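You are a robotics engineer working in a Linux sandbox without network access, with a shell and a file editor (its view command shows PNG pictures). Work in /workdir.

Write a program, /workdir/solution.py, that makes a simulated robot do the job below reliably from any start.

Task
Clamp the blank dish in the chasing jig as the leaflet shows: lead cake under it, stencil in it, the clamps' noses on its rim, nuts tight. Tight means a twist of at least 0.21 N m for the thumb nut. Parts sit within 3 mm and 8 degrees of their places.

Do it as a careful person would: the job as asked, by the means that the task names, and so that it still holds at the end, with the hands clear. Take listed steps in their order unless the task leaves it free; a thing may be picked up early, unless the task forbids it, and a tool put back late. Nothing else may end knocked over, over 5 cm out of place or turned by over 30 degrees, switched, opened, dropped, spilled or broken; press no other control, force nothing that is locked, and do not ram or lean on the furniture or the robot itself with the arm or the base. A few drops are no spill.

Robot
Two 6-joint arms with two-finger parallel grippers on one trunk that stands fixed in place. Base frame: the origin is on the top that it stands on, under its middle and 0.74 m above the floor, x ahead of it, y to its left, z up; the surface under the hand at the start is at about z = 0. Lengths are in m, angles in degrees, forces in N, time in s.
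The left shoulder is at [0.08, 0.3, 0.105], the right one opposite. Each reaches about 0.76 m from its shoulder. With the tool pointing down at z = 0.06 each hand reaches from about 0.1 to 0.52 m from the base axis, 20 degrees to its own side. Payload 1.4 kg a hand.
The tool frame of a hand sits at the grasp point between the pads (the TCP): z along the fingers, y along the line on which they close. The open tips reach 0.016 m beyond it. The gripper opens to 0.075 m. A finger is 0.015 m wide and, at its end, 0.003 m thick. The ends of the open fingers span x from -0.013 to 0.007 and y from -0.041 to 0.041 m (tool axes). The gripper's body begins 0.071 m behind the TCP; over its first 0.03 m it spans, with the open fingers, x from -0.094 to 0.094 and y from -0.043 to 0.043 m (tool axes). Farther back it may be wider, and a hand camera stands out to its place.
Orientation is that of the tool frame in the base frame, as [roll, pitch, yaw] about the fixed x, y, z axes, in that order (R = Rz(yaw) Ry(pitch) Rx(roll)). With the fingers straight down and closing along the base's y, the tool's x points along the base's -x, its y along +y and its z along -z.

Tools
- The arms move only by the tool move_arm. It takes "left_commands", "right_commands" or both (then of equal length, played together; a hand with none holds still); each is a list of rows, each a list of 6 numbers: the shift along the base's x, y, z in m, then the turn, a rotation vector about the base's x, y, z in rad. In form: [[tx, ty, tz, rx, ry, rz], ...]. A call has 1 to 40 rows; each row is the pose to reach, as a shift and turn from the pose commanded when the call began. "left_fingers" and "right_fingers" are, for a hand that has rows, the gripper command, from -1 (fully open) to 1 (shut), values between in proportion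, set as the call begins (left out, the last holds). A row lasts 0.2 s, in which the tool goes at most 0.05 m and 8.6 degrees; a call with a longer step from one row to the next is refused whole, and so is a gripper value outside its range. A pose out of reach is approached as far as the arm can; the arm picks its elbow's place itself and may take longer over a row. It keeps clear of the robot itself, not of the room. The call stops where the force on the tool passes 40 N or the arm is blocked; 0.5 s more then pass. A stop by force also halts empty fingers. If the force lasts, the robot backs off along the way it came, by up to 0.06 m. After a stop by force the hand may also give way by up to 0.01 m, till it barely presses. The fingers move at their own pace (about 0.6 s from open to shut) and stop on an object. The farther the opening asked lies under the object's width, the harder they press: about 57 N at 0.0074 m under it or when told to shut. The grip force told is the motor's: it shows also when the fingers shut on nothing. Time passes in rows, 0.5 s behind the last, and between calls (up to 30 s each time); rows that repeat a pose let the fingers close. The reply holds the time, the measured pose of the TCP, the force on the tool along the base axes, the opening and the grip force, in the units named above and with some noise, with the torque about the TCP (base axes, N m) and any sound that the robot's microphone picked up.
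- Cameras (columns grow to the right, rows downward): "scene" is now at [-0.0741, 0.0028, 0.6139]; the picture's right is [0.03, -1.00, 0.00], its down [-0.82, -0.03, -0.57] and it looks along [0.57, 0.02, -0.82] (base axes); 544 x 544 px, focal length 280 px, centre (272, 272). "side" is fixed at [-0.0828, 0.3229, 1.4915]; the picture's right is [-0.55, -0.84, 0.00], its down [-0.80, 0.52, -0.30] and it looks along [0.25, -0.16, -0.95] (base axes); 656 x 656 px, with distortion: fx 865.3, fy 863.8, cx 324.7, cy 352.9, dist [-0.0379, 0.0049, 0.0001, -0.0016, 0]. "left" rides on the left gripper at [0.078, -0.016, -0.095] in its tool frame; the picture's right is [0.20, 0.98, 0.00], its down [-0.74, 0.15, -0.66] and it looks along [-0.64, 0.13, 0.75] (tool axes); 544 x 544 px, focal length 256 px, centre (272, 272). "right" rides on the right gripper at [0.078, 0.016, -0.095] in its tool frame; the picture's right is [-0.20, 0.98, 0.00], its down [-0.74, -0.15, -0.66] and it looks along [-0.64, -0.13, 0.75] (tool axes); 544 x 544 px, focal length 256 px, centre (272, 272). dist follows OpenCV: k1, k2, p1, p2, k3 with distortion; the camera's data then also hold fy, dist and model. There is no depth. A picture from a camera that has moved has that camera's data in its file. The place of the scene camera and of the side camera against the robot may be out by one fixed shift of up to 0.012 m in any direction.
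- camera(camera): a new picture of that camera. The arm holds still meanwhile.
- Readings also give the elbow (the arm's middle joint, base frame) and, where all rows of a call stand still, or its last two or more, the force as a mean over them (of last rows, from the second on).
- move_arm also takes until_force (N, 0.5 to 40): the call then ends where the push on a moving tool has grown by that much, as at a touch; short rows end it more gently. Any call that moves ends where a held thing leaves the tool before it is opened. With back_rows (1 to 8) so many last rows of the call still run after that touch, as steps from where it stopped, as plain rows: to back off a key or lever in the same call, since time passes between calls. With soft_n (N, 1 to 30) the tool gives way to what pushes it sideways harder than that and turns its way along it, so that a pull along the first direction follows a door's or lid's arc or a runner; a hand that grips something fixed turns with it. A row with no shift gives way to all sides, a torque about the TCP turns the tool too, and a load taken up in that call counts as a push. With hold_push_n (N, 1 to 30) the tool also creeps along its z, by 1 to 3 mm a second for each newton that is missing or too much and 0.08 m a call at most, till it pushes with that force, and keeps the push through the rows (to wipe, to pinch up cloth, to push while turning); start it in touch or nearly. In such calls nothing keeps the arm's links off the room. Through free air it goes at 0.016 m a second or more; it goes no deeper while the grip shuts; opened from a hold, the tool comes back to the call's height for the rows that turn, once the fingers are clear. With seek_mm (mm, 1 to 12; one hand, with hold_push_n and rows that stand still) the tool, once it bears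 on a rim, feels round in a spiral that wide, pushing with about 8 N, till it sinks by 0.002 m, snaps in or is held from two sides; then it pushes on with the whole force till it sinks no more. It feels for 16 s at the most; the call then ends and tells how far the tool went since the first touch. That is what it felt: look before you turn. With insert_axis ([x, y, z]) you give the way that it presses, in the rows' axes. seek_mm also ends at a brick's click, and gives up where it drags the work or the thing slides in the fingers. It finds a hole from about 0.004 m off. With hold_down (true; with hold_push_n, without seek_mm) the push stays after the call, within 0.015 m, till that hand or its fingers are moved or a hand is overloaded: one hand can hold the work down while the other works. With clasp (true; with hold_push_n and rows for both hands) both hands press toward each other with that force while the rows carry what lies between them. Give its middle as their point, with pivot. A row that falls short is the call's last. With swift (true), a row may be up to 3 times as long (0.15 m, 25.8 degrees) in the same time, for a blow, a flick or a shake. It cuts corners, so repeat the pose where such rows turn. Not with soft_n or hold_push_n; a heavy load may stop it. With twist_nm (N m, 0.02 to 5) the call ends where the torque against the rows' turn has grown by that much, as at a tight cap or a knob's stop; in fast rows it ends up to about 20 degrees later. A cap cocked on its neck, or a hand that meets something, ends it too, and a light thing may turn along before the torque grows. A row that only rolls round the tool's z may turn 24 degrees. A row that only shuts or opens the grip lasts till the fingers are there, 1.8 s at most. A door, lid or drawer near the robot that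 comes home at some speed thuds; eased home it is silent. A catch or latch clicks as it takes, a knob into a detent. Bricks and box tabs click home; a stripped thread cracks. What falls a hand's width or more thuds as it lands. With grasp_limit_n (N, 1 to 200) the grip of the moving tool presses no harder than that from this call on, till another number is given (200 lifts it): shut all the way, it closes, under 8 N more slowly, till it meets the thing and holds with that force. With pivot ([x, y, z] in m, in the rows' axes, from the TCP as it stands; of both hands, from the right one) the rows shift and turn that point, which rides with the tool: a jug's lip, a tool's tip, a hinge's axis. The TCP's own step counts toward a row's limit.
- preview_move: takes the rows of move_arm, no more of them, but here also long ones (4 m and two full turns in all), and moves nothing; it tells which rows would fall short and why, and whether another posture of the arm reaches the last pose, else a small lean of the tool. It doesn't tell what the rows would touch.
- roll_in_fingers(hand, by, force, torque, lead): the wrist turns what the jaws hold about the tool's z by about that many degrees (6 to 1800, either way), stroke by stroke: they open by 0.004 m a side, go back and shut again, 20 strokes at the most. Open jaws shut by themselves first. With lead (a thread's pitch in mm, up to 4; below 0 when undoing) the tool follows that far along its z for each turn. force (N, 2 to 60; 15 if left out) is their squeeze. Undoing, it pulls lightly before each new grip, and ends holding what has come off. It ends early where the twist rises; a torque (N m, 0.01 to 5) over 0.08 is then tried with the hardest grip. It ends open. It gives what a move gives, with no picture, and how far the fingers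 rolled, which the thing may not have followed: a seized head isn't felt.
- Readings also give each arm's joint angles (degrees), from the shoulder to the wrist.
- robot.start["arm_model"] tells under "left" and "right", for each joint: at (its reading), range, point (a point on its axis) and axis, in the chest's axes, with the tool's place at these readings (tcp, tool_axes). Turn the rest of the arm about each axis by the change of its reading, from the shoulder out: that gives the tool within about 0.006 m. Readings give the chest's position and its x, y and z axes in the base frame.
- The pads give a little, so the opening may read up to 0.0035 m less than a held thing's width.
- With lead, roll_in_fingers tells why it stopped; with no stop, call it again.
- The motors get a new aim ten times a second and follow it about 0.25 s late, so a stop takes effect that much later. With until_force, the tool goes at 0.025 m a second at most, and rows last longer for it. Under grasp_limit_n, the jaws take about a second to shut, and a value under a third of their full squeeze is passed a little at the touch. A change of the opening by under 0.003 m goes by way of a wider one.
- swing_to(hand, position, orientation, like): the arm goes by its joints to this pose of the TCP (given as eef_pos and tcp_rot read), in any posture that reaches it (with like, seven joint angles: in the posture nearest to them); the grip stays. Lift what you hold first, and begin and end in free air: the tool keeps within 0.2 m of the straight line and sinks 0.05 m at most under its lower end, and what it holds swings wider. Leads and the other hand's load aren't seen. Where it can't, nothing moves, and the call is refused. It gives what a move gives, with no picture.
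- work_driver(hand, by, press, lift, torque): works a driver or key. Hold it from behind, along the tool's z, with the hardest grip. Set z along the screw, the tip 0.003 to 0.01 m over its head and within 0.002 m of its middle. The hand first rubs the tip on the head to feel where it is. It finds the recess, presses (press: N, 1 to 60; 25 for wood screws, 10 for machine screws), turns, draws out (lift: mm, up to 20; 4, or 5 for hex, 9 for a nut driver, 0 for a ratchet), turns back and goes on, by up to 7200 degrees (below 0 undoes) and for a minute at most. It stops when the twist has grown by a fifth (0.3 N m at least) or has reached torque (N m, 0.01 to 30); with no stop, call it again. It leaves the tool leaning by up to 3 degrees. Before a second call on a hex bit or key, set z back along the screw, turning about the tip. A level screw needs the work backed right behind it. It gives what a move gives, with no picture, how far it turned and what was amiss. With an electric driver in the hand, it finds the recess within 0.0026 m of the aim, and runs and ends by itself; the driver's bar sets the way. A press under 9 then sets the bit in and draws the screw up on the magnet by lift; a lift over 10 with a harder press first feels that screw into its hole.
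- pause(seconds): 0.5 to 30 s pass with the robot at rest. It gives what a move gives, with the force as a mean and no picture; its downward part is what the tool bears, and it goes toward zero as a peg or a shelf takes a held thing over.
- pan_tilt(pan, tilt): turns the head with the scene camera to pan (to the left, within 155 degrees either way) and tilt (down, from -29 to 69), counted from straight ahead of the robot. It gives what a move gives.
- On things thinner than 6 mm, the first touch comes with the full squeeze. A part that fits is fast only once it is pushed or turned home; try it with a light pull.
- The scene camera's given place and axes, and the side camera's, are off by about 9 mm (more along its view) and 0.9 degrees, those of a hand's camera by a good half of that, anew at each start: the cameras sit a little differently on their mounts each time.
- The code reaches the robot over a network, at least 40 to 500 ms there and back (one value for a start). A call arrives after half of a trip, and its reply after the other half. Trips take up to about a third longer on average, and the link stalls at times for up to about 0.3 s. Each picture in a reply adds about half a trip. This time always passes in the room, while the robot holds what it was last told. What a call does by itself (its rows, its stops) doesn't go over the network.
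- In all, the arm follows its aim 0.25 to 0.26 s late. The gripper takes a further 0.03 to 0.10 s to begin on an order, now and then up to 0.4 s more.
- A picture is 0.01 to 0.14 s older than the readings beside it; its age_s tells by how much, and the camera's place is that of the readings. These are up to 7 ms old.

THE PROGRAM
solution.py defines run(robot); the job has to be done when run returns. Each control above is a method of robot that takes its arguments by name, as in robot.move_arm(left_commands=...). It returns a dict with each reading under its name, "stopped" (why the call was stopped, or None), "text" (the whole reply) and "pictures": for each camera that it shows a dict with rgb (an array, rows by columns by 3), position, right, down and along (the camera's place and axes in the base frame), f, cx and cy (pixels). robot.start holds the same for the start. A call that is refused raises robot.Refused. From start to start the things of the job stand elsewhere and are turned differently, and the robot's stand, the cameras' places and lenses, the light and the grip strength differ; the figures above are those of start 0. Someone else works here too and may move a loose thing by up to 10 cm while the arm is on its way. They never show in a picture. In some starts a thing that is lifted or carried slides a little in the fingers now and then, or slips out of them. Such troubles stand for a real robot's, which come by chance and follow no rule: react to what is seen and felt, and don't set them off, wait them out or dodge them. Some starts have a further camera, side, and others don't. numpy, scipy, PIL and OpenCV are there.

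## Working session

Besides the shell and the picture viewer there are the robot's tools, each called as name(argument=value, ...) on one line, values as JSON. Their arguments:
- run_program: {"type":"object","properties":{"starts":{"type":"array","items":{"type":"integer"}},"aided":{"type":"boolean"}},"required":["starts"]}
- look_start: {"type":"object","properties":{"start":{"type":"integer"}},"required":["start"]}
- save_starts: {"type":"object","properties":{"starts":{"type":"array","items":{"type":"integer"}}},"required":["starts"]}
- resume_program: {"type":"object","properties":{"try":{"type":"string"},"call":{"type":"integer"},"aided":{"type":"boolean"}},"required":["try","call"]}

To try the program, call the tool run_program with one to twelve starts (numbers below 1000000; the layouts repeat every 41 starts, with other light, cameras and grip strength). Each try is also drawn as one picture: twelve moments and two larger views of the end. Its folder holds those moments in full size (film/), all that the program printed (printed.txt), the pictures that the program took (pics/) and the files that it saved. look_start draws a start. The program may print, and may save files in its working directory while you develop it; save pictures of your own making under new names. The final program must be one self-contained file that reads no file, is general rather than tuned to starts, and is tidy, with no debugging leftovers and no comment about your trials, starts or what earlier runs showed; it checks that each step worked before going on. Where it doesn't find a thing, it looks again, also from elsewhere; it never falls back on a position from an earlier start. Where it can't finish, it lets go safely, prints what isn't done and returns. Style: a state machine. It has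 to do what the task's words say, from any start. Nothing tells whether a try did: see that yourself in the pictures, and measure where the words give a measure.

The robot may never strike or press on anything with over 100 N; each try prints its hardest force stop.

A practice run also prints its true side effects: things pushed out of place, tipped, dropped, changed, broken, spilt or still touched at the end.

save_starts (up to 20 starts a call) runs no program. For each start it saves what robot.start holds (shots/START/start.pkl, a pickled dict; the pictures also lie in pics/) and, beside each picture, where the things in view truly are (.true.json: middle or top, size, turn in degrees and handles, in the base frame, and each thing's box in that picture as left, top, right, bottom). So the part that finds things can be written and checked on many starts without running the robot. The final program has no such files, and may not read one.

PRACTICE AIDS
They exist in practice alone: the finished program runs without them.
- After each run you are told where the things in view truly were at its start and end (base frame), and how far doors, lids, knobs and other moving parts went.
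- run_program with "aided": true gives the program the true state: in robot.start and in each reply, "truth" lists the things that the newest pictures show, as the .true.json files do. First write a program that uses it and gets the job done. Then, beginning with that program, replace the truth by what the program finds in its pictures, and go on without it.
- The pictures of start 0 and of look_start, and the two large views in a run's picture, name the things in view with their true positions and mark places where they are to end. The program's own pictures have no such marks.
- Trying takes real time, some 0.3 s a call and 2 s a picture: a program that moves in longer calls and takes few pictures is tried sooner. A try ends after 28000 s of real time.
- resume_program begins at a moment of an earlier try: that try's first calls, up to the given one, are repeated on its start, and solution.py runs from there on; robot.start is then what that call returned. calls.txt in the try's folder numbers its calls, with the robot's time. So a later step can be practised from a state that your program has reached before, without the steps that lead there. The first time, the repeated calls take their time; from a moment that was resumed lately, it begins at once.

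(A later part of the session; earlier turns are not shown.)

```bash
cd /workdir && cat src/f_space.py src/g_find.py src/i_world.py
```

```text
# ---------------------------------------------------------------- obstacles

Block = namedtuple('Block', 'pose half ring radius')


def slab(pose, xs, ys, zs):
    """A box between the given limits in mm."""
    low, high = np.array([xs, ys, zs]).T * MM
    return Block(pose @ frame((low + high) / 2), (high - low) / 2, 0.0, 0.0)


def drum(pose, radius, zs, ring=0):
    """An upright cylinder; with ring, a tube of that radius whose wall is twice radius thick."""
    return slab(pose, (0, 0), (0, 0), zs)._replace(ring=ring * MM, radius=radius * MM)


def outline_of(block):
    corners = np.array(list(itertools.product((-1, 1), repeat=3))) * block.half
    circle = rz(np.arange(0, 360, 30) * DEG)[:, :, 0] * (block.ring + block.radius)
    return apply(block.pose, (corners[:, None] + circle).reshape(-1, 3))


def gaps(blocks, points):
    """The distance from each point to the nearest of the blocks."""
    into = np.array([inv(block.pose)[:3] for block in blocks], np.float32)
    sizes = np.array([[*block.half, block.ring, block.radius] for block in blocks], np.float32)
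    local = points.astype(np.float32) @ into[:, :, :3].reshape(-1, 3).T + into[:, :, 3].ravel()
    beyond = np.abs(local.reshape(*points.shape[:-1], -1, 3)) - sizes[:, :3]
    side = np.sqrt(np.maximum(beyond[..., 0], 0) ** 2 + np.maximum(beyond[..., 1], 0) ** 2)
    side, height = np.abs(side - sizes[:, 3]) - sizes[:, 4], beyond[..., 2]
    return np.where((side > 0) & (height > 0), np.sqrt(side ** 2 + height ** 2), np.maximum(side, height)).min(-1)


def base_blocks(name):
    base = flat(*base_of(name)[:2])
    return [slab(base, (-37, 37), (-101, 101), (0, 20)), drum(base, 42, (0, 70)), drum(base, 56, (70, 145))]


def jig_blocks(jig):
    blocks = [drum(jig, 122, (0, 16)), slab(jig, (-12, 12), (-141, 141), (0, 10))]
    for turn in (0, 120, 240):
        post = jig @ flat(0, 0, turn * DEG)
        blocks += [slab(post, (79, 116), (-17, 17), (0, 51)), slab(post, (102, 116.5), (-17, 17), (51, 63)),
                   drum(post @ flat(STUD_CIRCLE, 0), 3, (51, 86))]
    return blocks


def leaflet_blocks(leaflet):
    board = leaflet @ frame((-96.5 * MM, 0, 0), ry(29 * DEG))
    return [slab(board, (-8, 25), (-222, 222), (0, 312)), slab(leaflet, (-20, 105), (-222, 222), (0, 130))]


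def part_blocks(kind, pose):
    return {'cake': [drum(pose, 28, (0, 14))],
            'dish': [drum(pose, 3, (0, 31), ring=67), drum(pose, 64, (0, 8))],
            'stencil': [drum(pose, 60.5, (0, 2)), drum(pose, 11, (0, 36))],
            'clamp': [slab(pose, (-26, 25), (-10, 10), (0, 12))],
            'nut': [drum(pose, 14, (0, 15))]}[kind]


def arm_blocks(name, q):
    shoulder, elbow, forearm, _, tool = link_frames(name, q)
    return [drum(shoulder, 38, (-30, 220)), drum(elbow @ frame(axes=rx(90 * DEG)), 50, (-48, 48)),
            slab(elbow, (-100, -22), (-45, 45), (-30, 285)), slab(forearm, (-92, 38), (-38, 38), (0, 112)),
            drum(tool @ frame((-44 * MM, 0, 0)), 42, (-180, -100)), slab(tool, (-96, 8), (-62, 62), (-105, -45)),
            slab(tool, (-60, 8), (-52, 52), (-45, 16)), slab(tool, (8, 100), (-34, 34), (-130, -80))]


MAST = [drum(np.eye(4), 60, (0, 34)), drum(np.eye(4), 48, (34, 85)), drum(frame(axes=ry(-5.5 * DEG)), 28, (85, 520))]
HEAD = drum(frame(axes=ry(-5.5 * DEG)), 110, (520, 700))
BASES = base_blocks('left') + base_blocks('right')
SELF_MARGIN = 12 * MM


class Space:
    """Tells how far an arm, and what it carries, stays from the obstacles and from the table."""

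    def __init__(self, arm, blocks, opening, carried=()):
        self.arm, self.blocks = arm, blocks
        self.hand = np.vstack([np.reshape(carried, (-1, 4)), hand_balls(arm.name, round(opening / MM))])

    def clearance(self, joints):
        """The gaps to the nearest obstacle and to the table, for each row of joints.

        The robot guards itself by its readings, so that gap is reckoned without the errors.
        """
        if not len(joints):
            return np.zeros((2, 0))
        arm, count = self.arm, len(self.hand)
        centres, radii = arm_balls(arm.name, joints, self.hand)
        shoulder = link_frames(arm.name, joints)[0]
        hand = (centres[:, :count] - shoulder[:, None, :3, 3]) @ shoulder[:, :3, :3]
        hand[..., 2] -= np.clip(hand[..., 2], 0, UPPER_ARM)
        limits = [(np.linalg.norm(hand, axis=2) - radii[:count]).min(1) - 36 * MM,
                  (gaps(BASES, centres) - radii).min(1) - SELF_MARGIN]
        limits += [np.abs(joints - q) @ LEVERS - 20 * MM for q in arm.barred]
        centres = arm_balls(arm.name, joints + arm.errors[:6], self.hand)[0] + arm.errors[6:]
        limits.append((gaps(self.blocks, centres) - radii).min(1))
        return np.array([np.min(limits, 0), (centres[..., 2] - radii).min(1)])

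    def room(self, joints):
        """The clearance in transit, where the table may bear parts that were not seen."""
        gap, height = self.clearance(joints)
        return np.minimum(gap, height - 32 * MM)

    def route(self, goal, margin=20 * MM, count=300):
        """A free way from the arm's joints to the goal, straight or over random waypoints."""
        ends = np.array([self.arm.joints, goal])
        end_places, end_room = self.arm.pose_at(ends)[:, :3, 3], self.room(ends)

        def length(a, b):
            return np.linalg.norm((a - b) * LEVERS, axis=-1)

        def passable(a, b):
            steps = np.linspace(a, b, int(np.abs(b - a) @ LEVERS / (15 * MM)) + 2)
            away = np.linalg.norm(self.arm.pose_at(steps)[:, None, :3, 3] - end_places, axis=2)
            return np.all(self.room(steps) >= np.minimum(margin, (end_room - 2 * MM + 0.15 * away).min(1)))

        def way_to(node, tree):
            nearest = sorted(tree[1:], key=lambda way: length(way[-1], node))[:2]
            return next((way + [node] for way in tree[:1] + nearest if passable(way[-1], node)), None)

        if passable(*ends):
            return [goal]
        nodes = ends[0] + np.clip(RANDOM.uniform(-0.3, 1.3, (count, 1)), 0, 1) * (ends[1] - ends[0])
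        nodes += RANDOM.uniform([-30, -55, -25, -35, -20, -40], [30, 0, 40, 15, 20, 40], (count, 6)) \
            * RANDOM.uniform(0.15, 1, (count, 1)) * DEG
        nodes = np.vstack([nodes[usable(nodes)]] + [np.r_[end[0], TUCKED] for end in ends])
        nodes = nodes[self.room(nodes) >= min(margin, end_room.min() + 5 * MM)]
        trees = [[[end]] for end in ends]
        for node in nodes[np.argsort(length(nodes, ends[0]) + length(nodes, ends[1]))]:
            out, back = ways = [way_to(node, tree) for tree in trees]
            if out and back:
                return out[1:] + back[-2::-1]
            for tree, way in zip(trees, ways):
                tree += [way] if way else []
        if margin > 10 * MM:
            return self.route(goal, 10 * MM, 2 * count)
        raise Trouble(f'the {self.arm.name} arm finds no free way')


# ---------------------------------------------------------------- finding things

GRID = 2.5 * MM
GRID_X, GRID_Y = np.arange(-0.35, 0.9, GRID), np.arange(-0.95, 0.95, GRID)
CELLS = np.stack(np.broadcast_arrays(GRID_X[:, None], GRID_Y, 0.0), -1)
RADII = {'cake': 28 * MM, 'dish': 70 * MM, 'stencil': 60 * MM, 'clamp': 26 * MM, 'nut': 14 * MM}
HEIGHTS = {'cake': 14 * MM, 'dish': 31 * MM, 'stencil': 36 * MM, 'clamp': 12 * MM, 'nut': 15 * MM}
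# A part's patch of colour: its radius, the gap to the bench around it, its height, and the least quality of a fit.
LOOKS = {'dish': (70 * MM, 15 * MM, 22 * MM, 0.6), 'stencil': (60 * MM, 10 * MM, 3 * MM, 0.75),
         'cake': (28 * MM, 5 * MM, 10 * MM, 0.82), 'nut': (14 * MM, 6 * MM, 10 * MM, 0.78),
         'clamp': (17 * MM, 13 * MM, 11 * MM, 0.62)}
Tones = namedtuple('Tones', 'blue red light known')


def overhead(view, height, within=True):
    """The picture laid on a level plane, as tones against those of the table around."""
    pixels = view.project(CELLS + height * UP)
    known = view.clear(pixels) & within
    red, green, blue = np.moveaxis(np.log(np.maximum(view.sample(pixels), 0) + 4), 2, 0)
    tones = []
    for tone in (blue - (red + green) / 2, red - green, (red + green + blue) / 3):
        tone = np.where(known, tone - np.median(tone[known] if known.any() else tone), 0)
        coarse = np.clip(tone[::4, ::4] * 100 + 128, 0, 255).astype(np.uint8)
        usual = cv2.resize(cv2.medianBlur(coarse, 41), tone.shape[::-1]) / 100 - 1.28
        tones.append(tone - usual)
    return Tones(*tones, known)


def ramp(value, low, high):
    return np.clip((value - low) / (high - low), 0, 1)


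def disc_sum(image, radius):
    disc = cv2.getStructuringElement(cv2.MORPH_ELLIPSE, (2 * round(radius / GRID) + 1,) * 2).astype(np.float32)
    return cv2.filter2D(image.astype(np.float32), -1, disc, borderType=cv2.BORDER_CONSTANT), disc.sum()


def patches(like, known, radius, gap, least, rim=12 * MM, most=8):
    """Places where a disc of that radius has the wanted colour and its surroundings have not."""
    (inner, area), (seen, _) = disc_sum(like * known, radius), disc_sum(known, radius)
    sums = [disc_sum(image, radius + gap + rim)[0] - disc_sum(image, radius + gap)[0] for image in (like * known, known)]
    score = inner / np.maximum(seen, 0.6 * area) - sums[0] / np.maximum(sums[1], 1)
    peaks = (score == ndimage.maximum_filter(score, round(2 * (radius + gap) / GRID))) & (score > least) & (sums[1] > 10)
    return [(GRID_X[i], GRID_Y[j]) for i, j in sorted(zip(*np.nonzero(peaks)), key=lambda p: -score[p])[:most]]


def find_jig(view, blocks, tilt):
    """The jig is a dark bluish disc; tilt says how far the camera may be off."""
    view = view.without([outline_of(block) for block in blocks])
    tones = overhead(view, PLATE_TOP)
    like = ramp(tones.blue, 0.1, 0.24) * ramp(-tones.light, 0.1, 0.35)
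    spread = (20 * MM, 20 * MM, 3 * MM + 0.1 * tilt, tilt, tilt, 6 * DEG)
    return best_of(view.search(JIG, [flat(*place, turn * DEG) for turn in range(-80, 40, 6)], 12, spread, 1, 6)
                   for place in patches(like, tones.known, PLATE_RADIUS, 0, 0.15, most=3))


def find_leaflet(view, blocks, jig):
    """The leaflet stands behind the jig and faces it."""
    poses = [jig @ flat(x, y, turn * DEG) for x in (0.23, 0.29, 0.35) for y in (-0.12, -0.04, 0.04, 0.12)
             for turn in range(-24, 25, 4)]
    view = view.without([outline_of(block) for block in blocks])
    return view.search(LEAFLET, poses, 18, (50 * MM, 50 * MM, 5 * MM, 0.7 * DEG, 0.7 * DEG, 6 * DEG), 1, 12)


def spread_of(kind, side, height, tilt, turn):
    return side, side, height, tilt, tilt, turn if kind == 'clamp' else 1e-4


def on_bench(jig, points):
    x, y, _ = np.moveaxis(apply(inv(jig), points), -1, 0)
    return (np.abs(x) < 0.40) & (y > -0.71) & (y < 0.54)


def likeness(kind, tones):
    """How well each cell has the colour of that kind of part."""
    blue, red, light, known = tones
    if kind in ('dish', 'nut'):
        return ramp(-blue, 0.2, 0.45) * (red < 0.42)
    if kind == 'stencil':
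        return ramp(red, 0.25, 0.5)
    if kind == 'cake':
        return ramp(blue, 0.08, 0.18) * (light > -0.5)
    return np.maximum(ramp(blue, 0.03, 0.1), ramp(np.abs(light), 0.12, 0.3) * (blue > -0.1)) * (light > -0.6)


def find_parts(view, jig):
    """The parts that a picture shows on the bench, as pairs of kind and fit."""
    eye, found = view.pose[:3, 3], []
    within = on_bench(jig, CELLS) & (np.linalg.norm((CELLS - eye)[..., :2], axis=2) < 2.4 * eye[2])
    for kind, (radius, gap, height, least) in LOOKS.items():
        tones = overhead(view, height, within)
        like = likeness(kind, tones)
        places = patches(like, tones.known, radius, gap, 0.2)
        if kind == 'clamp':
            places = patches(-tones.light, tones.known & (tones.blue > -0.2), 3 * MM, 3 * MM, 0.15, 3 * MM, 5) + places
        for place in places:
            if not view.clear(view.project(np.array([*place, height]))):
                continue
            turns = range(0, 360, 15) if kind == 'clamp' else [0]
            span = view.span(flat(*place), 6 * MM + 0.25 * radius)
            fit = view.search(SHAPES[kind], [flat(*place, turn * DEG) for turn in turns], span,
                              spread_of(kind, 15 * MM, 1 * MM, 0.5 * DEG, 15 * DEG))
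            inside = np.linalg.norm(CELLS[..., :2] - fit.pose[:2, 3], axis=2) < 0.8 * radius
            if fit.quality > least and fit.share > 0.3 and (like * tones.known)[inside].mean() > 0.25:
                found.append((kind, fit))
                view = view.without([outline_of(block) for block in part_blocks(kind, fit.pose)])
    return found


# ---------------------------------------------------------------- what is known

SURE = {'cake': 0.7, 'dish': 0.55, 'stencil': 0.6, 'clamp': 0.5, 'nut': 0.6}


class Part:
    def __init__(self, kind, fit, distance):
        self.kind, self.pose, self.quality, self.distance = kind, level(fit.pose), fit.quality, distance
        self.seat, self.failures, self.misses = None, 0, 0
        self.turned, self.idle, self.tightenings = 0.0, [], 0

    @property
    def worth(self):
        return self.quality * RADII[self.kind] ** 0.5 / (0.5 + self.distance)


class World:
    """The places of the jig, the leaflet and the parts, as last seen."""

    def __init__(self, arms):
        self.arms, self.parts = arms, []
        self.jig = self.leaflet = None
        self.parking = {arm: arm.joints for arm in arms}

    def fixtures(self):
        blocks = MAST + BASES
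        if self.jig is not None:
            blocks += jig_blocks(self.jig) + [slab(self.jig, (425, 900), (-2000, 2000), (0, 2000))]
        return blocks + (leaflet_blocks(self.leaflet) if self.leaflet is not None else [])

    def blocks(self, but=None, mover=None):
        """The obstacles for an arm, with the other one parked."""
        blocks = self.fixtures() + [HEAD]
        for part in self.parts:
            blocks += part_blocks(part.kind, part.pose) if part is not but else []
        for arm in self.arms:
            if mover not in (None, arm):
                blocks += [block._replace(radius=block.radius + SELF_MARGIN, half=block.half + SELF_MARGIN * UP)
                           for block in arm_blocks(arm.name, self.parking[arm])]
        return blocks

    def in_the_way(self, looker=None):
        """What a camera may see apart from the table and the loose parts."""
        blocks = self.fixtures()
        for arm in self.arms:
            blocks += arm_blocks(arm.name, arm.joints + arm.errors[:6]) if arm is not looker else []
        return blocks

    def loose(self, kind):
        return [part for part in self.parts if part.kind == kind and part.seat is None]

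    def seated(self, index):
        return next((part for part in self.parts if part.seat == index), None)

    def screened(self, view, but):
        """The view with the parts that may stand in front of the wanted one."""
        view = copy.copy(view)
        for part in self.parts:
            if part is not but and (part.distance < 0.3 or part.kind == 'dish'):
                view.screens = view.screens + SHAPES[part.kind].moved(part.pose).solids
        return view

    def refit(self, view, part, pose, reach, height=1 * MM, tilt=0.5 * DEG):
        """Fits a part near the given pose."""
        turns = [0] if part.kind != 'clamp' else range(0, 360, 15) if part.distance > 0.2 else [0, -12, 12]
        return self.screened(view, part).search(
            SHAPES[part.kind], [pose @ flat(0, 0, turn * DEG) for turn in turns], view.span(pose, reach),
            spread_of(part.kind, reach, height, tilt, 15 * DEG), keep=6)

    def locate(self, view, part, reach):
        """Finds a loose part near its expected place; the fit says how well."""
        fit = self.refit(view, part, part.pose if part.pose[2, 3] > 8 * MM else raised(part.pose, -part.pose[2, 3]), reach)
        if fit.quality > SURE[part.kind] and fit.share > 0.4:
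            part.pose, part.quality, part.distance = level(fit.pose), 1.0, view.distance(fit.pose)
            return True
        return False

    def take_in(self, view, looker=None, keep=None):
        """Brings the loose parts up to date with a picture, unless they were seen from nearer by."""
        view = view.without([outline_of(block) for block in self.in_the_way(looker)])
        for part in list(self.parts):
            if part.seat is None and part is not keep and view.distance(part.pose) < min(part.distance, 0.25):
                shape = SHAPES[part.kind]
                seen = len(self.screened(view, part).edges(shape, part.pose)[0])
                if seen > 0.85 * len(shape.seen_from((inv(part.pose) @ view.pose)[:3, 3])) \
                        and not self.locate(view, part, 25 * MM):
                    self.parts.remove(part)
        for kind, fit in find_parts(view, self.jig):
            new = Part(kind, fit, view.distance(fit.pose))
            same = [part for part in self.parts if apart(part.pose, fit.pose) < max(RADII[kind], RADII[part.kind])
                    + 0.03 * max(new.distance, part.distance) * (part.kind == kind)]
            if all(part is not keep and part.seat is None and new.worth > part.worth for part in same):
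                self.parts = [part for part in self.parts if part not in same] + [new]
```

```bash
cd /workdir && cat src/h_plan.py exp/head.py
```

```text
# ---------------------------------------------------------------- planning

Seat = namedtuple('Seat', 'kind pose')
Grip = namedtuple('Grip', 'tool width opening cost')
Plan = namedtuple('Plan', 'cost arm grip tool spot')
NO_PLAN = Plan(np.inf, None, None, None, None)
Stroke = namedtuple('Stroke', 'arm grip turns')

STUDS = [flat(0, 0, turn * DEG) @ flat(STUD_CIRCLE, 0, np.pi) for turn in (0, 120, 240)]
SEATS = [Seat(kind, frame(height * MM * UP)) for kind, height in (('cake', 16), ('dish', 25.5), ('stencil', 34))] \
    + [Seat(kind, raised(stud, height * MM)) for kind, height in (('clamp', 56), ('nut', 76)) for stud in STUDS]
TURNS = frame(axes=rz(np.arange(0, 360, 15) * DEG))
PAD = np.array([-2.0, 0.0, 8.0]) * MM
HOVER = 55 * MM
RELAY_COST = 6.0
STROKE_STEP = 5 * DEG

# Where a part is gripped, in mm and degrees: y, the fingertips' height, the heading and the roll
# of the jaws, the part's width there, the opening and an extra cost.
GRIP_SITES = {'cake': [(0, 5.5, 0, 0, 55, 73, 0)],
              'dish': [(66.5 * side, 13, 0, -9 * side, 4.5, 28, 0) for side in (1, -1)],
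              'stencil': [(0, 20, 0, 0, 20.5, 42, 0)],
              'clamp': [(0, 3, heading, 0, 19.5, 35, 0) for heading in (0, 180)]
              + [(0, 3, heading, 0, 50.5, 68, 3) for heading in (-90, 90)],
              'nut': [(0, 3.5, 0, 0, 26.3, 43, 0)]}


def grip_at(site, lean):
    y, height, heading, roll, width, opening, cost = site
    axes = rx(roll * DEG) @ downward(heading * DEG, lean * DEG)
    lowest = ((finger_sections(0, 1)[0] - PAD) @ axes[2]).min()
    tool = frame((0, y * MM, height * MM - lowest), axes) @ frame(-PAD)
    return Grip(tool, width * MM, opening * MM, cost + (lean / 20) ** 2)


LEANS = (-40, -30, -20, -10, 0, 10, 20, 28, 35, 42, 48, 54)
GRIPS = {kind: [grip_at(site, lean) for site in sites for lean in LEANS] for kind, sites in GRIP_SITES.items()}
# Where shut fingertips press on a part to drag it, in mm: ahead of its middle, and how high.
DRAG_SITES = {'cake': (10, 14), 'dish': (45, 8), 'stencil': (46, 2), 'clamp': (0, 12), 'nut': (0, 15)}


def alike(kind, pose):
    """The poses in which a part lies as it does at the given one."""
    return pose[..., None, :, :] @ (TURNS[:1] if kind == 'clamp' else TURNS)


def backed(tool, height):
    """The tool lifted off its work, and drawn back a little where it reaches far over the table."""
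    along = tool[..., :3, 2] * [1, 1, 0]
    slanted = (np.linalg.norm(along, axis=-1) > 0.4) & (tool[..., 2, 3] < 45 * MM)
    return shifted(tool, height * (UP - 0.6 * along * slanted[..., None]))


def posture_cost(q):
    margins = np.maximum(np.minimum(q - LOWEST, HIGHEST - q), 1e-3)
    cost = ((4 * DEG / margins) ** 2).sum(-1) + (q[..., 4] / DEG / 50) ** 2 + (q[..., 5] / DEG / 130) ** 2
    return np.where(usable(q), cost + (12 * DEG / margins[..., 2]) ** 2, np.inf)


def holding_costs(arm, grips, poses, blocks=None):
    """What it costs to hold a part at each pose with each grip; without blocks, by reach alone."""
    costs = []
    for grip in grips:
        tools = poses @ grip.tool
        low, high = arm.joints_for(tools), arm.joints_for(backed(tools, HOVER))
        cost = (posture_cost(low) + posture_cost(high)) / 2 + grip.cost
        able = np.isfinite(cost)
        if blocks is not None and able.any():
            space = Space(arm, blocks, grip.opening)
            gap, height = space.clearance(low[able])
            gap = np.minimum(gap, space.clearance(high[able])[0] - 3 * MM)
            cost[able] += np.where((gap > 1.5 * MM) & (height > 0.5 * MM), (7 * MM / np.maximum(gap, 1e-6)) ** 2, np.inf)
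        costs.append(cost)
    return np.array(costs)


def relay_spots(world, part):
    """Free places on the bench around the jig."""
    local = np.array(list(itertools.product(np.arange(-0.28, 0.26, 0.035), np.arange(-0.47, 0.48, 0.035), [0.0])))
    places = apply(world.jig, local)
    return frame(places[gaps(world.blocks(but=part), places + 8 * MM * UP) > RADII[part.kind] + 25 * MM])


def plan_move(world, part, goal):
    """The cheapest way to take a part to its goal, straight or by putting it down and gripping anew."""
    kind, poses, picks, puts = part.kind, alike(part.kind, part.pose), {}, {}
    blocks = {arm: world.blocks(but=part, mover=arm) for arm in world.arms}
    for arm in world.arms:
        costs = holding_costs(arm, GRIPS[kind], poses, blocks[arm])
        finals = holding_costs(arm, GRIPS[kind], alike(kind, goal), blocks[arm]).min(1)
        for index, (grip, cost, final) in enumerate(zip(GRIPS[kind], costs, finals)):
            tools = poses @ grip.tool
            cost = cost + 0.3 * np.linalg.norm(arm.joints_for(backed(tools, HOVER)) - arm.joints, axis=1)
            if np.isfinite(cost.min()):
                picks[arm, index] = Plan(cost.min(), arm, grip, tools[cost.argmin()], None)
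            if np.isfinite(final) and (kind != 'clamp' or grip.width < 30 * MM):
                puts[arm, index] = final
    plans = [picks[key]._replace(cost=picks[key].cost + puts[key]) for key in picks if key in puts]
    best = min(plans, key=lambda plan: plan.cost, default=NO_PLAN)
    if not picks or not puts or best.cost < RELAY_COST + min(p.cost for p in picks.values()) + min(puts.values()):
        return best

    def relay_costs(spots, checked):
        """For each spot and turn, the cost of coming by it, and for each pick that of getting there."""
        turned = spots[:, None] @ TURNS
        stay = {(arm, index): holding_costs(arm, [GRIPS[kind][index]], turned, blocks[arm] if checked else None)[0]
                for arm, index in {**picks, **puts}}
        first = np.array([picks[key].cost + stay[key] for key in picks])
        second = np.min([puts[key] + stay[key] for key in puts], 0)
        detour = sum(np.linalg.norm(spots[:, :2, 3] - end[:2, 3], axis=1) for end in (part.pose, goal))
        second = second if kind == 'clamp' else second.min(1, keepdims=True)
        return first.min(0) + second + RELAY_COST + 2 * detour[:, None], first

    spots = relay_spots(world, part)
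    hopes = relay_costs(spots, False)[0].min(1)
    for tried, index in enumerate(np.argsort(hopes)):
        if hopes[index] + 0.2 * tried >= best.cost:
            break
        (totals,), first = relay_costs(spots[index:index + 1], True)
        turn = totals.argmin()
        if totals[turn] < best.cost:
            pick = list(picks.values())[first[:, 0, turn].argmin()]
            best = pick._replace(cost=totals[turn], spot=spots[index] @ TURNS[turn])
    return best


def plan_drag(world, part):
    """The cheapest way to drag a part that cannot be gripped to where it can."""
    best, (ahead, height) = NO_PLAN, DRAG_SITES[part.kind]
    presses = [grip_at((0, height, 0, 0, 0, 0, 0), lean) for lean in LEANS]
    blocks = {arm: world.blocks(but=part, mover=arm) for arm in world.arms}
    for way, length in itertools.product(TURNS[::2, :3, 0], (50 * MM, 90 * MM)):
        start, spot = frame(part.pose[:3, 3] + ahead * MM * way), shifted(part.pose, length * way)
        track = np.linspace(part.pose[:3, 3], spot[:3, 3], 6) + 8 * MM * UP
        room = gaps(world.blocks(but=part), track) - RADII[part.kind]
        if room.min() < min(room[0], 10 * MM) - 1 * MM or not on_bench(world.jig, spot[:3, 3] + 60 * MM * way):
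            continue
        later = min(holding_costs(arm, GRIPS[part.kind], alike(part.kind, spot), blocks[arm]).min() for arm in world.arms)
        for arm in world.arms if later < best.cost else ():
            costs = later + sum(holding_costs(arm, presses, pose @ TURNS, blocks[arm])
                                for pose in (start, shifted(start, length * way)))
            index, turn = np.unravel_index(costs.argmin(), costs.shape)
            if costs.min() < best.cost:
                best = Plan(costs.min(), arm, presses[index], start @ TURNS[turn] @ presses[index].tool, spot)
    return best


def nearest_spot(world, arm, part, grip):
    """A free spot close by on which the arm can put down what it holds."""
    spots = relay_spots(world, part)
    for spot in sorted(spots, key=partial(apart, arm.pose)):
        costs = holding_costs(arm, [grip], spot @ TURNS, world.blocks(part, arm))[0]
        if costs.min() < grip.cost + 4:
            return spot @ TURNS[costs.argmin()]
    raise Trouble(f'there is no place to put the {part.kind} down')


def plan_stroke(world, nut, place):
    """The arm, the grip and the headings, in clockwise order, that turn a nut best."""
    turns, options = np.arange(2 * np.pi, -2 * np.pi, -STROKE_STEP), []
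    poses = frame(place, rz(turns))
    for arm in world.arms:
        blocks = world.blocks(but=nut, mover=arm)
        for lean in range(-30, 36, 5):
            grip = grip_at((0, 0, 0, 0, 26.3, 44, 0), lean)
            q = arm.joints_for(poses @ grip.tool)
            able = usable(q, 5 * DEG) & usable(arm.joints_for(raised(poses @ grip.tool, 28 * MM)), 1 * DEG) \
                & (q[:, 2] > 30 * DEG)
            able[able] = Space(arm, blocks, grip.opening).clearance(q[able])[0] > 4.5 * MM
            for (run,) in ndimage.find_objects(ndimage.label(able)[0]):
                spare = max(run.stop - run.start - 41, 0) // 2
                run = slice(run.start + spare, run.stop - spare)
                options.append((5 * (run.stop - run.start) - 2.5 * abs(lean), Stroke(arm, grip, turns[run])))
    options = [option for option in options if len(option[1].turns) > 6]
    if not options:
        raise Trouble('no arm can turn the nut')
    return max(options, key=lambda option: option[0])[1]


def viewpoints(space, target, near, far, count=2500):
    """Free joints from which the hand's camera has the target in the open part of its picture."""
    arm, (x, y, _) = space.arm, target - base_of(space.arm.name)
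    heading, lean, roll = RANDOM.uniform([-100, -30, -20], [100, 45, 20], (count, 3)).T * DEG
    axes = downward(np.arctan2(y, x) + heading, lean) @ rx(roll)
    sight = unit(RANDOM.uniform([-0.2, -0.5, 1], [0.2, -0.25, 1], (count, 3))) * RANDOM.uniform(near, far, (count, 1))
    q = arm.joints_for(frame(target - np.einsum('nij,nj->ni', axes, apply(arm.mount, sight)), axes))
    q = q[usable(q, 6 * DEG) & (q[:, 2] > 35 * DEG)][:300]
    return q[space.room(q) > 30 * MM]




import pickle
VERBOSE = 0
VIEWS, TORQUES, STATES = [], [], []
UNITS = np.r_[[1e3] * 3, [1 / DEG] * 3]
NAMES = {'lead cake': 'cake', 'blank dish': 'dish', 'scale stencil': 'stencil', 'strap clamp': 'clamp', 'thumb nut': 'nut'}
np.set_printoptions(precision=2, suppress=True, linewidth=200)
LOG = []
def show(T): return '%s %s' % (np.round(T[:3, 3] * 1e3, 1), np.round(Rotation.from_matrix(T[:3, :3]).as_euler('xyz', degrees=True), 1))
def note(job, *what):
    LOG.append('%d t%.0f ' % (len(job.link.log) - 1, job.link.readings['t']) + ' '.join(map(str, what)))
    if len(what) == 1 and isinstance(what[0], str):
        w = job.world
        STATES.append(dict(n=len(job.link.log) - 1, state=what[0], jig=w.jig, leaflet=w.leaflet, step=job.step, parts=[dict(p.__dict__) for p in w.parts], hold=job.hold, arm=job.arm and job.arm.name, parking={a.name: q for a, q in w.parking.items()}, arms={a.name: {k: copy.copy(v) for k, v in a.__dict__.items() if k != 'link'} for a in job.arms}, scene_error=job.scene_error))
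def off_truth(job, kind, pose):
    t = [t for t in job.link.log[-1][2].get('truth', []) if NAMES.get(t['name']) == kind]
    if not t: return ''
    c = apply(pose, (-0.45 * MM * (kind == 'clamp'), 0, HEIGHTS[kind] / 2))
    t = min(t, key=lambda t: np.linalg.norm(t['centre'] - c))
    return 'off %s yaw %.0f tilt %s' % (np.round((c - t['centre']) * 1e3, 1), wrap(yaw_of(pose) - (t['yaw'] + 180) * DEG) / DEG * (kind == 'clamp'), t['tilt'])
_print = print
def print(*a):
    LOG.append('>> ' + ' '.join(map(str, a))); _print(*a)
def dump(job):
    open('notes.txt', 'w').write('\n'.join(LOG) + '\n')
    pickle.dump(dict(log=job.link.log, views=VIEWS, states=STATES), open('log.pkl', 'wb'))
def truth_of(job, kind, pose):
    t = [t for t in job.link.log[-1][2].get('truth', []) if NAMES.get(t['name']) == kind]
    if not t: return ''
    t = min(t, key=lambda t: np.linalg.norm(t['centre'] - pose[:3, 3]))
    return 'true %s tilt %s' % (np.round(apply(inv(job.world.jig), np.array(t['centre'])) * 1e3, 1), t['tilt'])
def inventory(job):
    return ' '.join('%s(%.0f,%.0f q%.2f)' % (p.kind[:2], *p.pose[:2, 3] / MM, p.quality) for p in sorted(job.world.parts, key=lambda p: p.kind) if p.seat is None)
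```

```bash
cd /workdir && cat src/j_job.py
```

```text
# ---------------------------------------------------------------- the job

WEIGHTS = {'cake': 3.8, 'dish': 2.9, 'stencil': 0.7, 'clamp': 0.7, 'nut': 0.7}
# How far above its seat a part first meets the jig, and how far from its seat it may end.
ENTRIES = {'cake': 4 * MM, 'dish': 5 * MM, 'stencil': 3 * MM, 'clamp': 30 * MM, 'nut': 10 * MM}
LEEWAYS = {'cake': 2.6 * MM, 'dish': 2.6 * MM, 'stencil': 2.4 * MM, 'clamp': 3.5 * MM, 'nut': 3.5 * MM}
# Where to feel for a stud that was missed: along the line of sight, and across it.
FEELS = np.array([(0, 0), (-1.8, 0), (1.8, 0), (0, 1.6), (0, -1.6), (-3.5, 0), (3.5, 0)]) * MM
NUT_TIGHT_HEIGHT, NUT_GRIP_HEIGHT = 68.5 * MM, 75 * MM
TIGHT_TWIST = 0.45
MOST_TROUBLES = 40


class Job:
    """The state machine. Each state is a method that returns the next one."""

    def __init__(self, robot):
        self.link = Link(robot)
        self.arms = [Arm(self.link, name) for name in SIDES]
        self.world = World(self.arms)
        self.gaze, self.scene_error = np.array(robot.start['head pan, tilt']) * DEG, np.eye(4)
        self.arm = self.part = self.hold = self.target = self.step = self.looks = None
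        self.plan = NO_PLAN
        self.calibrated, self.troubles = False, 0

    def run(self):
        state = self.find_fixtures
        while state:
            try:
                note(self, state.__name__)  #DEV
                state = state()
            except Trouble as trouble:
                print(f'{state.__name__}: {trouble}')
                self.troubles += 1
                if self.troubles > MOST_TROUBLES + 5:
                    break
                state = self.recover
        self.report()

    # ------------------------------------------------------------ states

    def find_fixtures(self):
        """Finds the jig and the leaflet with the head's camera, moving the arms aside if they hide them."""
        world = self.world
        for postures, pan in (((), 0), (((0, TUCKED), (120, TUCKED), (120, AT_EASE)), 0), ((), 25), ((), -25),
                              (((120, TUCKED), (50, TUCKED)), 0)):
            for (swing, posture), arm in itertools.product(postures, self.arms):
                world.parking[arm] = np.r_[swing * SIDES[arm.name] * DEG, posture]
                self.park(arm)
            view = self.link.scene(self.gaze[0] + pan * DEG, self.gaze[1])
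            world.jig = world.leaflet = None
            jig = find_jig(view, world.in_the_way(), 0.5 * DEG)
            leaflet = find_leaflet(view, world.in_the_way(), level(jig.pose)) if jig.quality > 0.55 else NO_FIT
            note(self, 'fixtures', show(jig.pose), jig.quality, show(leaflet.pose), leaflet.quality, jig.count, leaflet.count)  #DEV
            if leaflet.quality > 0.85 and leaflet.count > 55:
                world.jig, world.leaflet = (flat(*fit.pose[:2, 3], yaw_of(fit.pose)) for fit in (jig, leaflet))
                self.scene_error = world.jig @ inv(level(jig.pose))
                return self.calibrate
        raise Trouble('the jig or the leaflet is not to be seen')

    def calibrate(self):
        """Looks at the jig from several postures of each arm to learn where the hands truly are."""
        world = self.world
        calibration = Calibration(self.arms, world.jig)
        self.stand_aside(AT_EASE, 120)
        for arm in sorted(self.arms, key=lambda a: np.linalg.norm(base_of(a.name) - world.jig[:3, 3])):
            options = viewpoints(self.space(arm), world.jig[:3, 3] + 20 * MM * UP, 0.22, 0.40)
            used, good = [], 0
            while good < 4 and len(used) < 8 and len(options):
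                if used:
                    scores = np.linalg.norm((options[:, None] - used) * [2, 1.5, 1, 1.3, 1.5, 0.6], axis=2).min(1)
                else:
                    scores = -posture_cost(options)
                distances = np.linalg.norm(arm.pose_at(options)[:, :3, 3] - world.jig[:3, 3], axis=1)
                used.append(options[np.argmax(scores - 3 * distances)])
                self.travel(arm, used[-1])
                view = arm.look()
                fit = view.hunt(JIG, calibration.jig, 30 if good else 56,
                                np.repeat((8 * MM, 2 * DEG) if good else (15 * MM, 4 * DEG), 3), 0.7)
                note(self, 'view', view.index, np.round(used[-1] / DEG), show(fit.pose), round(fit.quality, 2), fit.count)  #DEV
                if fit.quality > 0.52 and fit.count > 120:
                    calibration.add(arm, view, fit)
                    good += 1
            note(self, arm.name, arm.errors[:6] / DEG, arm.errors[6:] / MM, show(inv(MOUNTS[arm.name]) @ arm.mount), arm.mount_quality)  #DEV
            if good < 2:
                raise Trouble(f'the {arm.name} camera does not find the jig')
        note(self, 'jig', show(calibration.jig), [show(inv(calibration.jig) @ a.pose_at(q) @ a.mount @ s) for a, q, s, w in calibration.sightings])  #DEV
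        correction = calibration.jig @ inv(world.jig)
        world.jig, world.leaflet = calibration.jig, correction @ world.leaflet
        self.scene_error, self.calibrated = correction @ self.scene_error, True
        return self.survey

    def survey(self):
        """Finds the parts with the head's camera, with the arms in two postures so that they hide nothing."""
        world = self.world
        world.parts = [part for part in world.parts if part.seat is not None or part.pose[2, 3] > 8 * MM]
        for posture, swing in ((TUCKED, 75), (AT_EASE, 120)):
            self.stand_aside(posture, swing)
            for pan in (-40, 40):
                view = self.link.scene(pan * DEG, 60 * DEG)
                view.pose = self.scene_error @ view.pose
                world.take_in(view)
        note(self, inventory(self))  #DEV
        return self.choose

    def choose(self):
        """Takes the leaflet's next open step and the part that suits it best."""
        world = self.world
        self.step = next((index for index in range(len(SEATS)) if not world.seated(index)), None)
        if self.step is None:
            self.part = min(world.parts, key=lambda part: part.tightenings if part.kind == 'nut' and part.seat else 9)
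            return self.tighten if self.part.tightenings < 2 else self.finish
        parts = world.loose(SEATS[self.step].kind)
        misplaced = [part for part in parts if apart(part.pose, world.jig @ self.goal()) < 30 * MM]
        self.plan = NO_PLAN
        for part in misplaced or sorted(parts, key=lambda part: part.failures - 3 * min(part.quality, 0.8)):
            self.part, self.plan = part, self.plan_for(part)
            if self.plan.arm:
                return self.approach
        return self.search

    def search(self):
        """Takes one more look around for the part that is wanted."""
        self.looks = self.looks or self.ways_to_look()
        look = next(self.looks, None)
        if look is None:
            print(f'No {SEATS[self.step].kind} was found that can be picked up.')
            return self.finish
        look()
        note(self, inventory(self))  #DEV
        return self.choose

    def approach(self):
        """Hovers over the part and plans anew from what the hand's camera shows there."""
        world, part = self.world, self.part
        for _ in range(4):
            plan = self.plan
            arm = self.arm = plan.arm
            note(self, 'plan', part.kind, arm.name, show(plan.tool), round(plan.cost, 1), plan.grip.width, plan.spot is not None and show(plan.spot))  #DEV
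            self.travel(arm, arm.need(backed(plan.tool, HOVER)), FULL_OPENING)
            view = arm.look()
            if not world.locate(view, part, 25 * MM):
                note(self, 'not located', view.index)  #DEV
                world.parts.remove(part)
                world.take_in(view, arm)
                return self.choose
            note(self, 'locate', view.index, show(part.pose), off_truth(self, part.kind, part.pose))  #DEV
            world.take_in(view, arm, part)
            self.plan = self.plan_for(part)
            if self.plan.arm is None:
                return self.choose
            change = untwist(inv(plan.tool) @ self.plan.tool)
            if self.plan.arm is arm and np.linalg.norm(change[:3]) < 15 * MM and np.linalg.norm(change[3:]) < 20 * DEG:
                return self.grasp if self.plan.grip.width else self.drag
        raise Trouble(f'no grip of the {part.kind} holds up to a close look')

    def drag(self):
        """Presses the shut fingertips on a part that is out of their grip's reach, and draws it nearer."""
        arm, part, tool = self.arm, self.part, self.plan.tool
        shift = (self.plan.spot - part.pose)[:3, 3]
        arm.glide(backed(tool, 10 * MM), opening=0.0)
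        arm.settle(raised(tool, 6 * MM), PAD, 2 * MM, 3 * MM, 4)
        arm.glide(raised(tool, -7 * MM), 4 * MM, free=False)
        note(self, 'pressed', show(inv(tool) @ arm.pose), self.link.readings[arm.name + '_contact_force'])  #DEV
        arm.glide(shifted(raised(tool, -7 * MM), shift), 6 * MM, free=False)
        note(self, 'dragged', show(inv(shifted(tool, shift)) @ arm.pose), self.link.readings[arm.name + '_contact_force'])  #DEV
        arm.glide(raised(arm.pose, 15 * MM), 6 * MM, free=False)
        arm.glide(backed(shifted(tool, shift), HOVER), opening=FULL_OPENING)
        part.pose, part.distance, part.failures = self.plan.spot, 1.0, part.failures + 1
        self.world.take_in(arm.look(), arm)
        if part.failures > 6:
            raise Trouble(f'the {part.kind} cannot be drawn into reach')
        return self.choose

    def grasp(self):
        arm, part, grip = self.arm, self.part, self.plan.grip
        turn = inv(part.pose) @ self.plan.tool
        near = HEIGHTS[part.kind] + 7 * MM - apply(grip.tool, (0, 0, TIP))[2]
        arm.glide(backed(self.plan.tool, near), opening=grip.opening)
        if not self.world.locate(arm.look(), part, 5 * MM):
            raise Trouble(f'the {part.kind} is not where it was')
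        note(self, 'locate', show(part.pose), off_truth(self, part.kind, part.pose))  #DEV
        tool = part.pose @ turn
        arm.settle(backed(tool, near), PAD, 1.2 * MM)
        arm.glide(tool, 6 * MM, free=False)
        arm.settle(tool, PAD, 2 * MM, 1.8 * MM, 3, free=False)
        offset = untwist(inv(arm.pose) @ tool)
        arm.set_fingers(0)
        note(self, 'shut', np.round(offset * UNITS, 1), arm.width)  #DEV
        if abs(arm.width - grip.width) > 3.5 * MM:
            raise Trouble(f'the fingers did not close on the {part.kind}')
        self.hold = twist(offset * [1, 0, 1, 0, 1, 0]) @ inv(grip.tool)
        arm.load = (WEIGHTS[part.kind], apply(self.hold, (0, 0, 8 * MM)))
        arm.glide(backed(tool, HOVER), 10 * MM, free=False)
        self.measure_hold(arm.look())
        return self.carry

    def carry(self):
        """Takes the part over its seat, or over a free spot if it has to be gripped anew."""
        world, arm, part = self.world, self.arm, self.part
        grip, blocks = self.plan.grip._replace(tool=inv(self.hold)), world.blocks(part, arm)
        poses = alike(part.kind, world.jig @ self.goal() if self.plan.spot is None else self.plan.spot)
        costs = holding_costs(arm, [grip], poses, blocks)[0]
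        self.target = poses[costs.argmin()]
        if costs.min() > grip.cost + 60:
            self.target = nearest_spot(world, arm, part, grip)
            self.plan = self.plan._replace(spot=self.target)
        self.travel(arm, arm.need(backed(self.target @ grip.tool, HOVER)))
        return self.insert if self.plan.spot is None else self.put_down

    def put_down(self):
        arm, part = self.arm, self.part
        self.measure_hold(arm.look())
        tool = self.target @ inv(self.hold)
        arm.glide(backed(tool, 8 * MM), 10 * MM)
        arm.glide(raised(tool, -3 * MM), 4 * MM, free=False)
        self.release(tool)
        if not self.world.locate(arm.look(), part, 15 * MM):
            self.world.parts.remove(part)
        return self.choose

    def insert(self):
        """Lines the part up with its seat as one picture shows both, and lowers it."""
        arm, part, kind, jig = self.arm, self.part, self.part.kind, self.world.jig
        seat = inv(jig) @ self.target
        for attempt in range(4):
            view = arm.look()
            self.measure_hold(view)
            jig = self.measure_jig(view, jig)
            sight = unit((part.pose - view.pose)[:3, 3] * [1, 1, 0])
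            tool = shifted(jig @ seat @ inv(self.hold), FEELS[part.misses % len(FEELS)] @ [sight, np.cross(UP, sight)])
            poised = arm.pose_at(arm.dipped(arm.need(raised(tool, ENTRIES[kind])), -5 * MM))
            miss = apply(poised, self.hold[:3, 3]) - part.pose[:3, 3]
            note(self, 'miss', np.round(miss / MM, 1))  #DEV
            if attempt == 3 or (np.linalg.norm(miss[:2]) < 0.8 * MM and abs(miss[2]) < 4 * MM):
                break
            if miss[2] < -10 * MM:
                arm.glide(raised(poised, 3 * MM), 8 * MM)
            arm.settle(poised, self.hold[:3, 3], 0.5 * MM if attempt else 1.5 * MM)
        if np.linalg.norm(miss[:2]) > 3 * MM:
            raise Trouble(f'the {kind} does not come to stand over its seat')

        def height():
            return (inv(jig @ seat) @ arm.pose @ self.hold)[2, 3]

        arm.follow([arm.dipped(arm.joints, height() - max(ENTRIES[kind] - 8 * MM, -3 * MM))], False, stride=3 * MM)
        note(self, 'dipped', show(inv(jig @ seat) @ arm.pose @ self.hold))  #DEV
        if kind in ('clamp', 'nut'):
            arm.glide(raised(tool, max(ENTRIES[kind] - 16 * MM, -4 * MM)), 4 * MM, free=False)
            note(self, 'lower', show(inv(jig @ seat) @ arm.pose @ self.hold))  #DEV
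            if height() > ENTRIES[kind] - 4.5 * MM:
                note(self, 'MISSED', part.misses)  #DEV
                part.misses += 1
                arm.glide(raised(poised, 3 * MM), 6 * MM, free=False)
                if part.misses % len(FEELS):
                    return self.insert
                raise Trouble(f'the {kind} does not go onto the stud')
        if kind == 'clamp':
            arm.glide(raised(tool, -4 * MM), 4 * MM, free=False)
            note(self, 'down', show(inv(jig @ seat) @ arm.pose @ self.hold))  #DEV
            for turn in (3, 6):
                if height() > 2 * MM:
                    arm.follow([arm.need(jig @ seat @ flat(0, 0, side * turn * DEG, -5 * MM) @ inv(self.hold))
                                for side in (1, -1, 0)], False, turn=2 * DEG)
        note(self, 'home', show(inv(jig @ seat) @ arm.pose @ self.hold))  #DEV
        self.release(tool)
        part.pose = self.target
        return self.inspect

    def inspect(self):
        """Checks that the part sits in its place."""
        world, part = self.world, self.part
        offset, quality = self.measure_seat(self.arm.look(), part, self.goal())
        if quality < 0.4:
            world.parts.remove(part)
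            raise Trouble(f'the {part.kind} is not to be seen in the jig')
        part.pose = level(world.jig @ self.goal() @ offset)
        if np.linalg.norm(offset[:2, 3]) > LEEWAYS[part.kind] or abs(offset[2, 3]) > 4 * MM or tilt_of(offset) > 5 * DEG \
                or (part.kind == 'clamp' and abs(yaw_of(offset)) > 6 * DEG):
            raise Trouble(f'the {part.kind} does not sit in its place')
        part.pose, part.seat, self.looks = self.target, self.step, None
        return self.choose

    def tighten(self):
        """Screws a nut down stroke by stroke until it resists."""
        world, nut = self.world, self.part
        stud = STUDS[nut.seat % 3]
        arm, grip, turns = plan_stroke(world, nut, apply(world.jig @ stud, NUT_GRIP_HEIGHT * UP))
        self.arm, self.plan = arm, Plan(0, arm, grip, None, None)
        note(self, arm.name, len(turns), show(grip.tool))  #DEV

        def tools(jig, headings, height=0.0):
            return frame(apply(jig @ stud, (NUT_GRIP_HEIGHT + height) * UP), rz(headings)) @ grip.tool

        self.travel(arm, arm.need(tools(world.jig, turns[0], 28 * MM)), FULL_OPENING)
        jig = self.measure_jig(arm.look(), world.jig)
        arm.set_fingers(grip.opening)
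        arm.settle(tools(jig, turns[0], 22 * MM), PAD, 1.5 * MM)
        arm.glide(tools(jig, turns[0]), 6 * MM)
        for _ in range(int(10 * 2 * np.pi / (turns[0] - turns[-1]))):
            arm.settle(tools(jig, turns[0]), PAD, 1.5 * MM, rounds=4)
            arm.set_fingers(0)
            if abs(arm.width - grip.width) > 3.5 * MM:
                raise Trouble('the fingers did not close on the nut')
            tight = self.turn_nut(arm, nut, [arm.need(tool) for tool in tools(jig, turns, -1.5 * MM)])
            arm.follow([arm.joints], False, rest=1)
            arm.set_fingers(grip.opening)
            if tight:
                break
            arm.follow([arm.need(tool) for tool in tools(jig, turns[::-1])], False)
        else:
            raise Trouble('the nut turns without getting tight')
        arm.glide(raised(arm.pose, 25 * MM), free=False)
        arm.set_fingers(FULL_OPENING)
        nut.pose = world.jig @ raised(stud, NUT_TIGHT_HEIGHT)
        offset, quality = self.measure_seat(arm.look(), nut, raised(stud, NUT_TIGHT_HEIGHT))
        if quality > 0.5 and offset[2, 3] > 4 * MM:
            raise Trouble('the nut resists before it is down')
        nut.tightenings += 1
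        return self.choose

    def recover(self):
        """Gets the hand clear after a trouble and finds where to go on."""
        arm, part = self.arm, self.part
        if self.hold is not None and arm.width < self.plan.grip.width - 3.5 * MM:
            print(f'The {part.kind} has slipped out.')
            self.world.parts.remove(part)
            self.looks = self.ways_to_look(arm.pose[:3, 3] * [1, 1, 0])
            self.hold = arm.load = None
        if part is not None:
            part.failures += 1
        if arm is not None:
            if self.hold is None and self.plan.arm is arm:
                arm.follow([arm.joints], False, opening=max(self.plan.grip.opening, arm.width), rest=4)
            self.rise(arm)
        if self.hold is not None:
            if part.failures % 3 == 0 or self.troubles > MOST_TROUBLES:
                self.plan = self.plan._replace(spot=nearest_spot(self.world, arm, part, self.plan.grip))
            return self.carry
        if self.troubles > MOST_TROUBLES:
            return self.finish
        return self.choose if self.calibrated else self.find_fixtures

    def finish(self):
        self.park_both()

    def report(self):
        parts = [self.world.seated(index) for index in range(len(SEATS))]
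        missing = [f'a {seat.kind} is not in its place' for seat, part in zip(SEATS, parts) if part is None]
        missing += ['a nut is not tight' for part in parts if part and part.kind == 'nut' and not part.tightenings]
        print('Not done: ' + '; '.join(missing) + '.' if missing else 'The dish is clamped in the jig.')

    # ------------------------------------------------------------ moving

    def space(self, arm, opening=FULL_OPENING):
        if self.hold is None or arm is not self.arm:
            return Space(arm, self.world.blocks(mover=arm), opening)
        points = SHAPES[self.part.kind].rows[:, :3]
        points = apply(self.hold, points[::len(points) // 70 + 1])
        return Space(arm, self.world.blocks(self.part, arm), arm.width, np.c_[points, np.zeros(len(points))])

    def travel(self, arm, q, opening=None):
        for other in self.arms:
            if other is not arm:
                self.park(other)
        arm.recover_aim()
        arm.follow(self.space(arm).route(q), opening=opening, stride=35 * MM if self.hold is None else 22 * MM)

    def stand_aside(self, posture, swing):
        """Parks both arms as near to that posture and swing as the room allows."""
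        self.park_both()
        for arm in self.arms:
            options = np.array([np.r_[(swing + extra) * SIDES[arm.name] * DEG, joints]
                                for joints in (posture, TUCKED) for extra in (0, 15, -15, -30, -50, -70)])
            self.world.parking[arm] = options[np.argmax(np.minimum(self.space(arm).room(options), 30 * MM))]
            self.park(arm)

    def park(self, arm):
        if np.abs(arm.joints - self.world.parking[arm]).max() > 4 * DEG:
            arm.recover_aim()
            arm.follow(self.space(arm).route(self.world.parking[arm]))

    def park_both(self):
        for arm in self.arms:
            self.park(arm)

    def rise(self, arm):
        """Lifts the hand straight off what it is near to."""
        for height in (45 * MM, 25 * MM, 10 * MM):
            if arm.pose[2, 3] < 0.13 and usable(arm.joints_for(backed(arm.pose, height)), DEG):
                with contextlib.suppress(Trouble):
                    arm.glide(backed(arm.pose, height), 8 * MM, free=False)
                break

    def release(self, tool):
        arm = self.arm
        self.part.pose = level(arm.pose @ self.hold)
        if self.plan.spot is not None:
            self.part.pose[2, 3] = 0.0
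        arm.load = None
        arm.follow([arm.joints], False, rest=1)
        self.hold = None
        arm.set_fingers(self.plan.grip.opening)
        arm.glide(backed(tool, 25 * MM), 8 * MM, free=False)
        arm.glide(backed(tool, HOVER), opening=FULL_OPENING)

    def turn_nut(self, arm, nut, path):
        """Turns along the path, in steps that shorten as the nut nears its seat; tells whether it got tight."""
        twist_now, path = 0.0, path[1:]
        while path and twist_now < TIGHT_TWIST:
            near = nut.turned > 1500 * DEG
            count = 1 if twist_now > 0.22 else 2 if twist_now > 0.1 or nut.tightenings else 5 if near else len(path)
            steps, path = path[:count], path[count:]
            arm.follow(steps, False)
            nut.turned += len(steps) * STROKE_STEP
            reading = self.link.readings[arm.name + '_torque'][2]
            if not near:
                nut.idle.append(reading)
            twist_now = reading - np.clip(np.median(nut.idle), 0.05, 0.3)
            TORQUES.append((round(nut.turned / DEG), reading, round(arm.width / MM, 1)))  #DEV
        note(self, 'stroke', *TORQUES); TORQUES.clear()  #DEV
        return twist_now >= TIGHT_TWIST

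    # ------------------------------------------------------------ looking and planning

    def goal(self):
        return SEATS[self.step].pose

    def plan_for(self, part):
        plan = plan_move(self.world, part, self.world.jig @ self.goal())
        if plan.cost > 25 and part.failures < 6:
            plan = min(plan, plan_drag(self.world, part), key=lambda option: option.cost)
        return plan

    def ways_to_look(self, lost_at=None):
        def with_hand(place):
            arm = self.arm = min(self.arms, key=lambda a: np.linalg.norm(base_of(a.name) - place))
            options = viewpoints(self.space(arm), place, 0.22, 0.34)
            if len(options):
                self.travel(arm, options[np.argmin(posture_cost(options) + np.abs(options - arm.joints).sum(1))],
                            FULL_OPENING)
                self.world.take_in(arm.look(), arm)

        if lost_at is not None:
            yield partial(with_hand, lost_at)
        yield self.survey
        side = -1 if SEATS[self.step].kind in ('clamp', 'nut') else 1
        for y, x in itertools.product((0.2, 0.42, 0.0, -0.2, -0.42), (-0.22, -0.02, 0.18)):
            yield partial(with_hand, apply(self.world.jig, (x, side * y, 0)))

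    def measure_hold(self, view):
        """Finds how the part lies between the fingers."""
        kind, pad = self.part.kind, frame(PAD)
        if abs(self.arm.width - self.plan.grip.width) > 3.5 * MM:
            raise Trouble(f'the {kind} is not held as it was')
        loose = 2.5 * DEG if kind == 'dish' else 0.7 * DEG
        fit = view.hunt(SHAPES[kind].moved(inv(pad) @ self.hold), view.tool @ pad, 12,
                        (3 * MM, 0.8 * MM, 3 * MM, loose, 4 * DEG, loose), 0.62)
        change = inv(view.tool @ pad) @ fit.pose
        note(self, 'hold', view.index, show(change), round(fit.quality, 2), fit.count, off_truth(self, kind, fit.pose @ inv(pad) @ self.hold))  #DEV
        if fit.quality > 0.4:
            self.hold = pad @ change @ inv(pad) @ self.hold
        self.part.pose = view.tool @ self.hold

    def measure_jig(self, view, jig):
        fit = self.world.screened(view, None).hunt(JIG, jig, 8, np.repeat((3 * MM, 0.6 * DEG), 3), 0.55)
        note(self, 'jig', view.index, show(inv(self.world.jig) @ fit.pose), round(fit.quality, 2), fit.count)  #DEV
        return fit.pose if fit.quality > 0.35 else jig

    def measure_seat(self, view, part, seat):
        """How a part stands to its seat, and how sure that is."""
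        jig = self.measure_jig(view, self.world.jig)
        fit = self.world.refit(view, part, jig @ inv(self.world.jig) @ part.pose, 8 * MM, 3 * MM, 3 * DEG)
        note(self, 'seated', show(inv(jig @ seat) @ fit.pose), round(fit.quality, 2), fit.count, truth_of(self, part.kind, part.pose))  #DEV
        return inv(jig @ seat) @ fit.pose, fit.quality


def run(robot):
    job = Job(robot)
    try:  #DEV
        job.run()  #DEV
    finally:  #DEV
        dump(job)  #DEV
    return  #DEV
    job.run()
```

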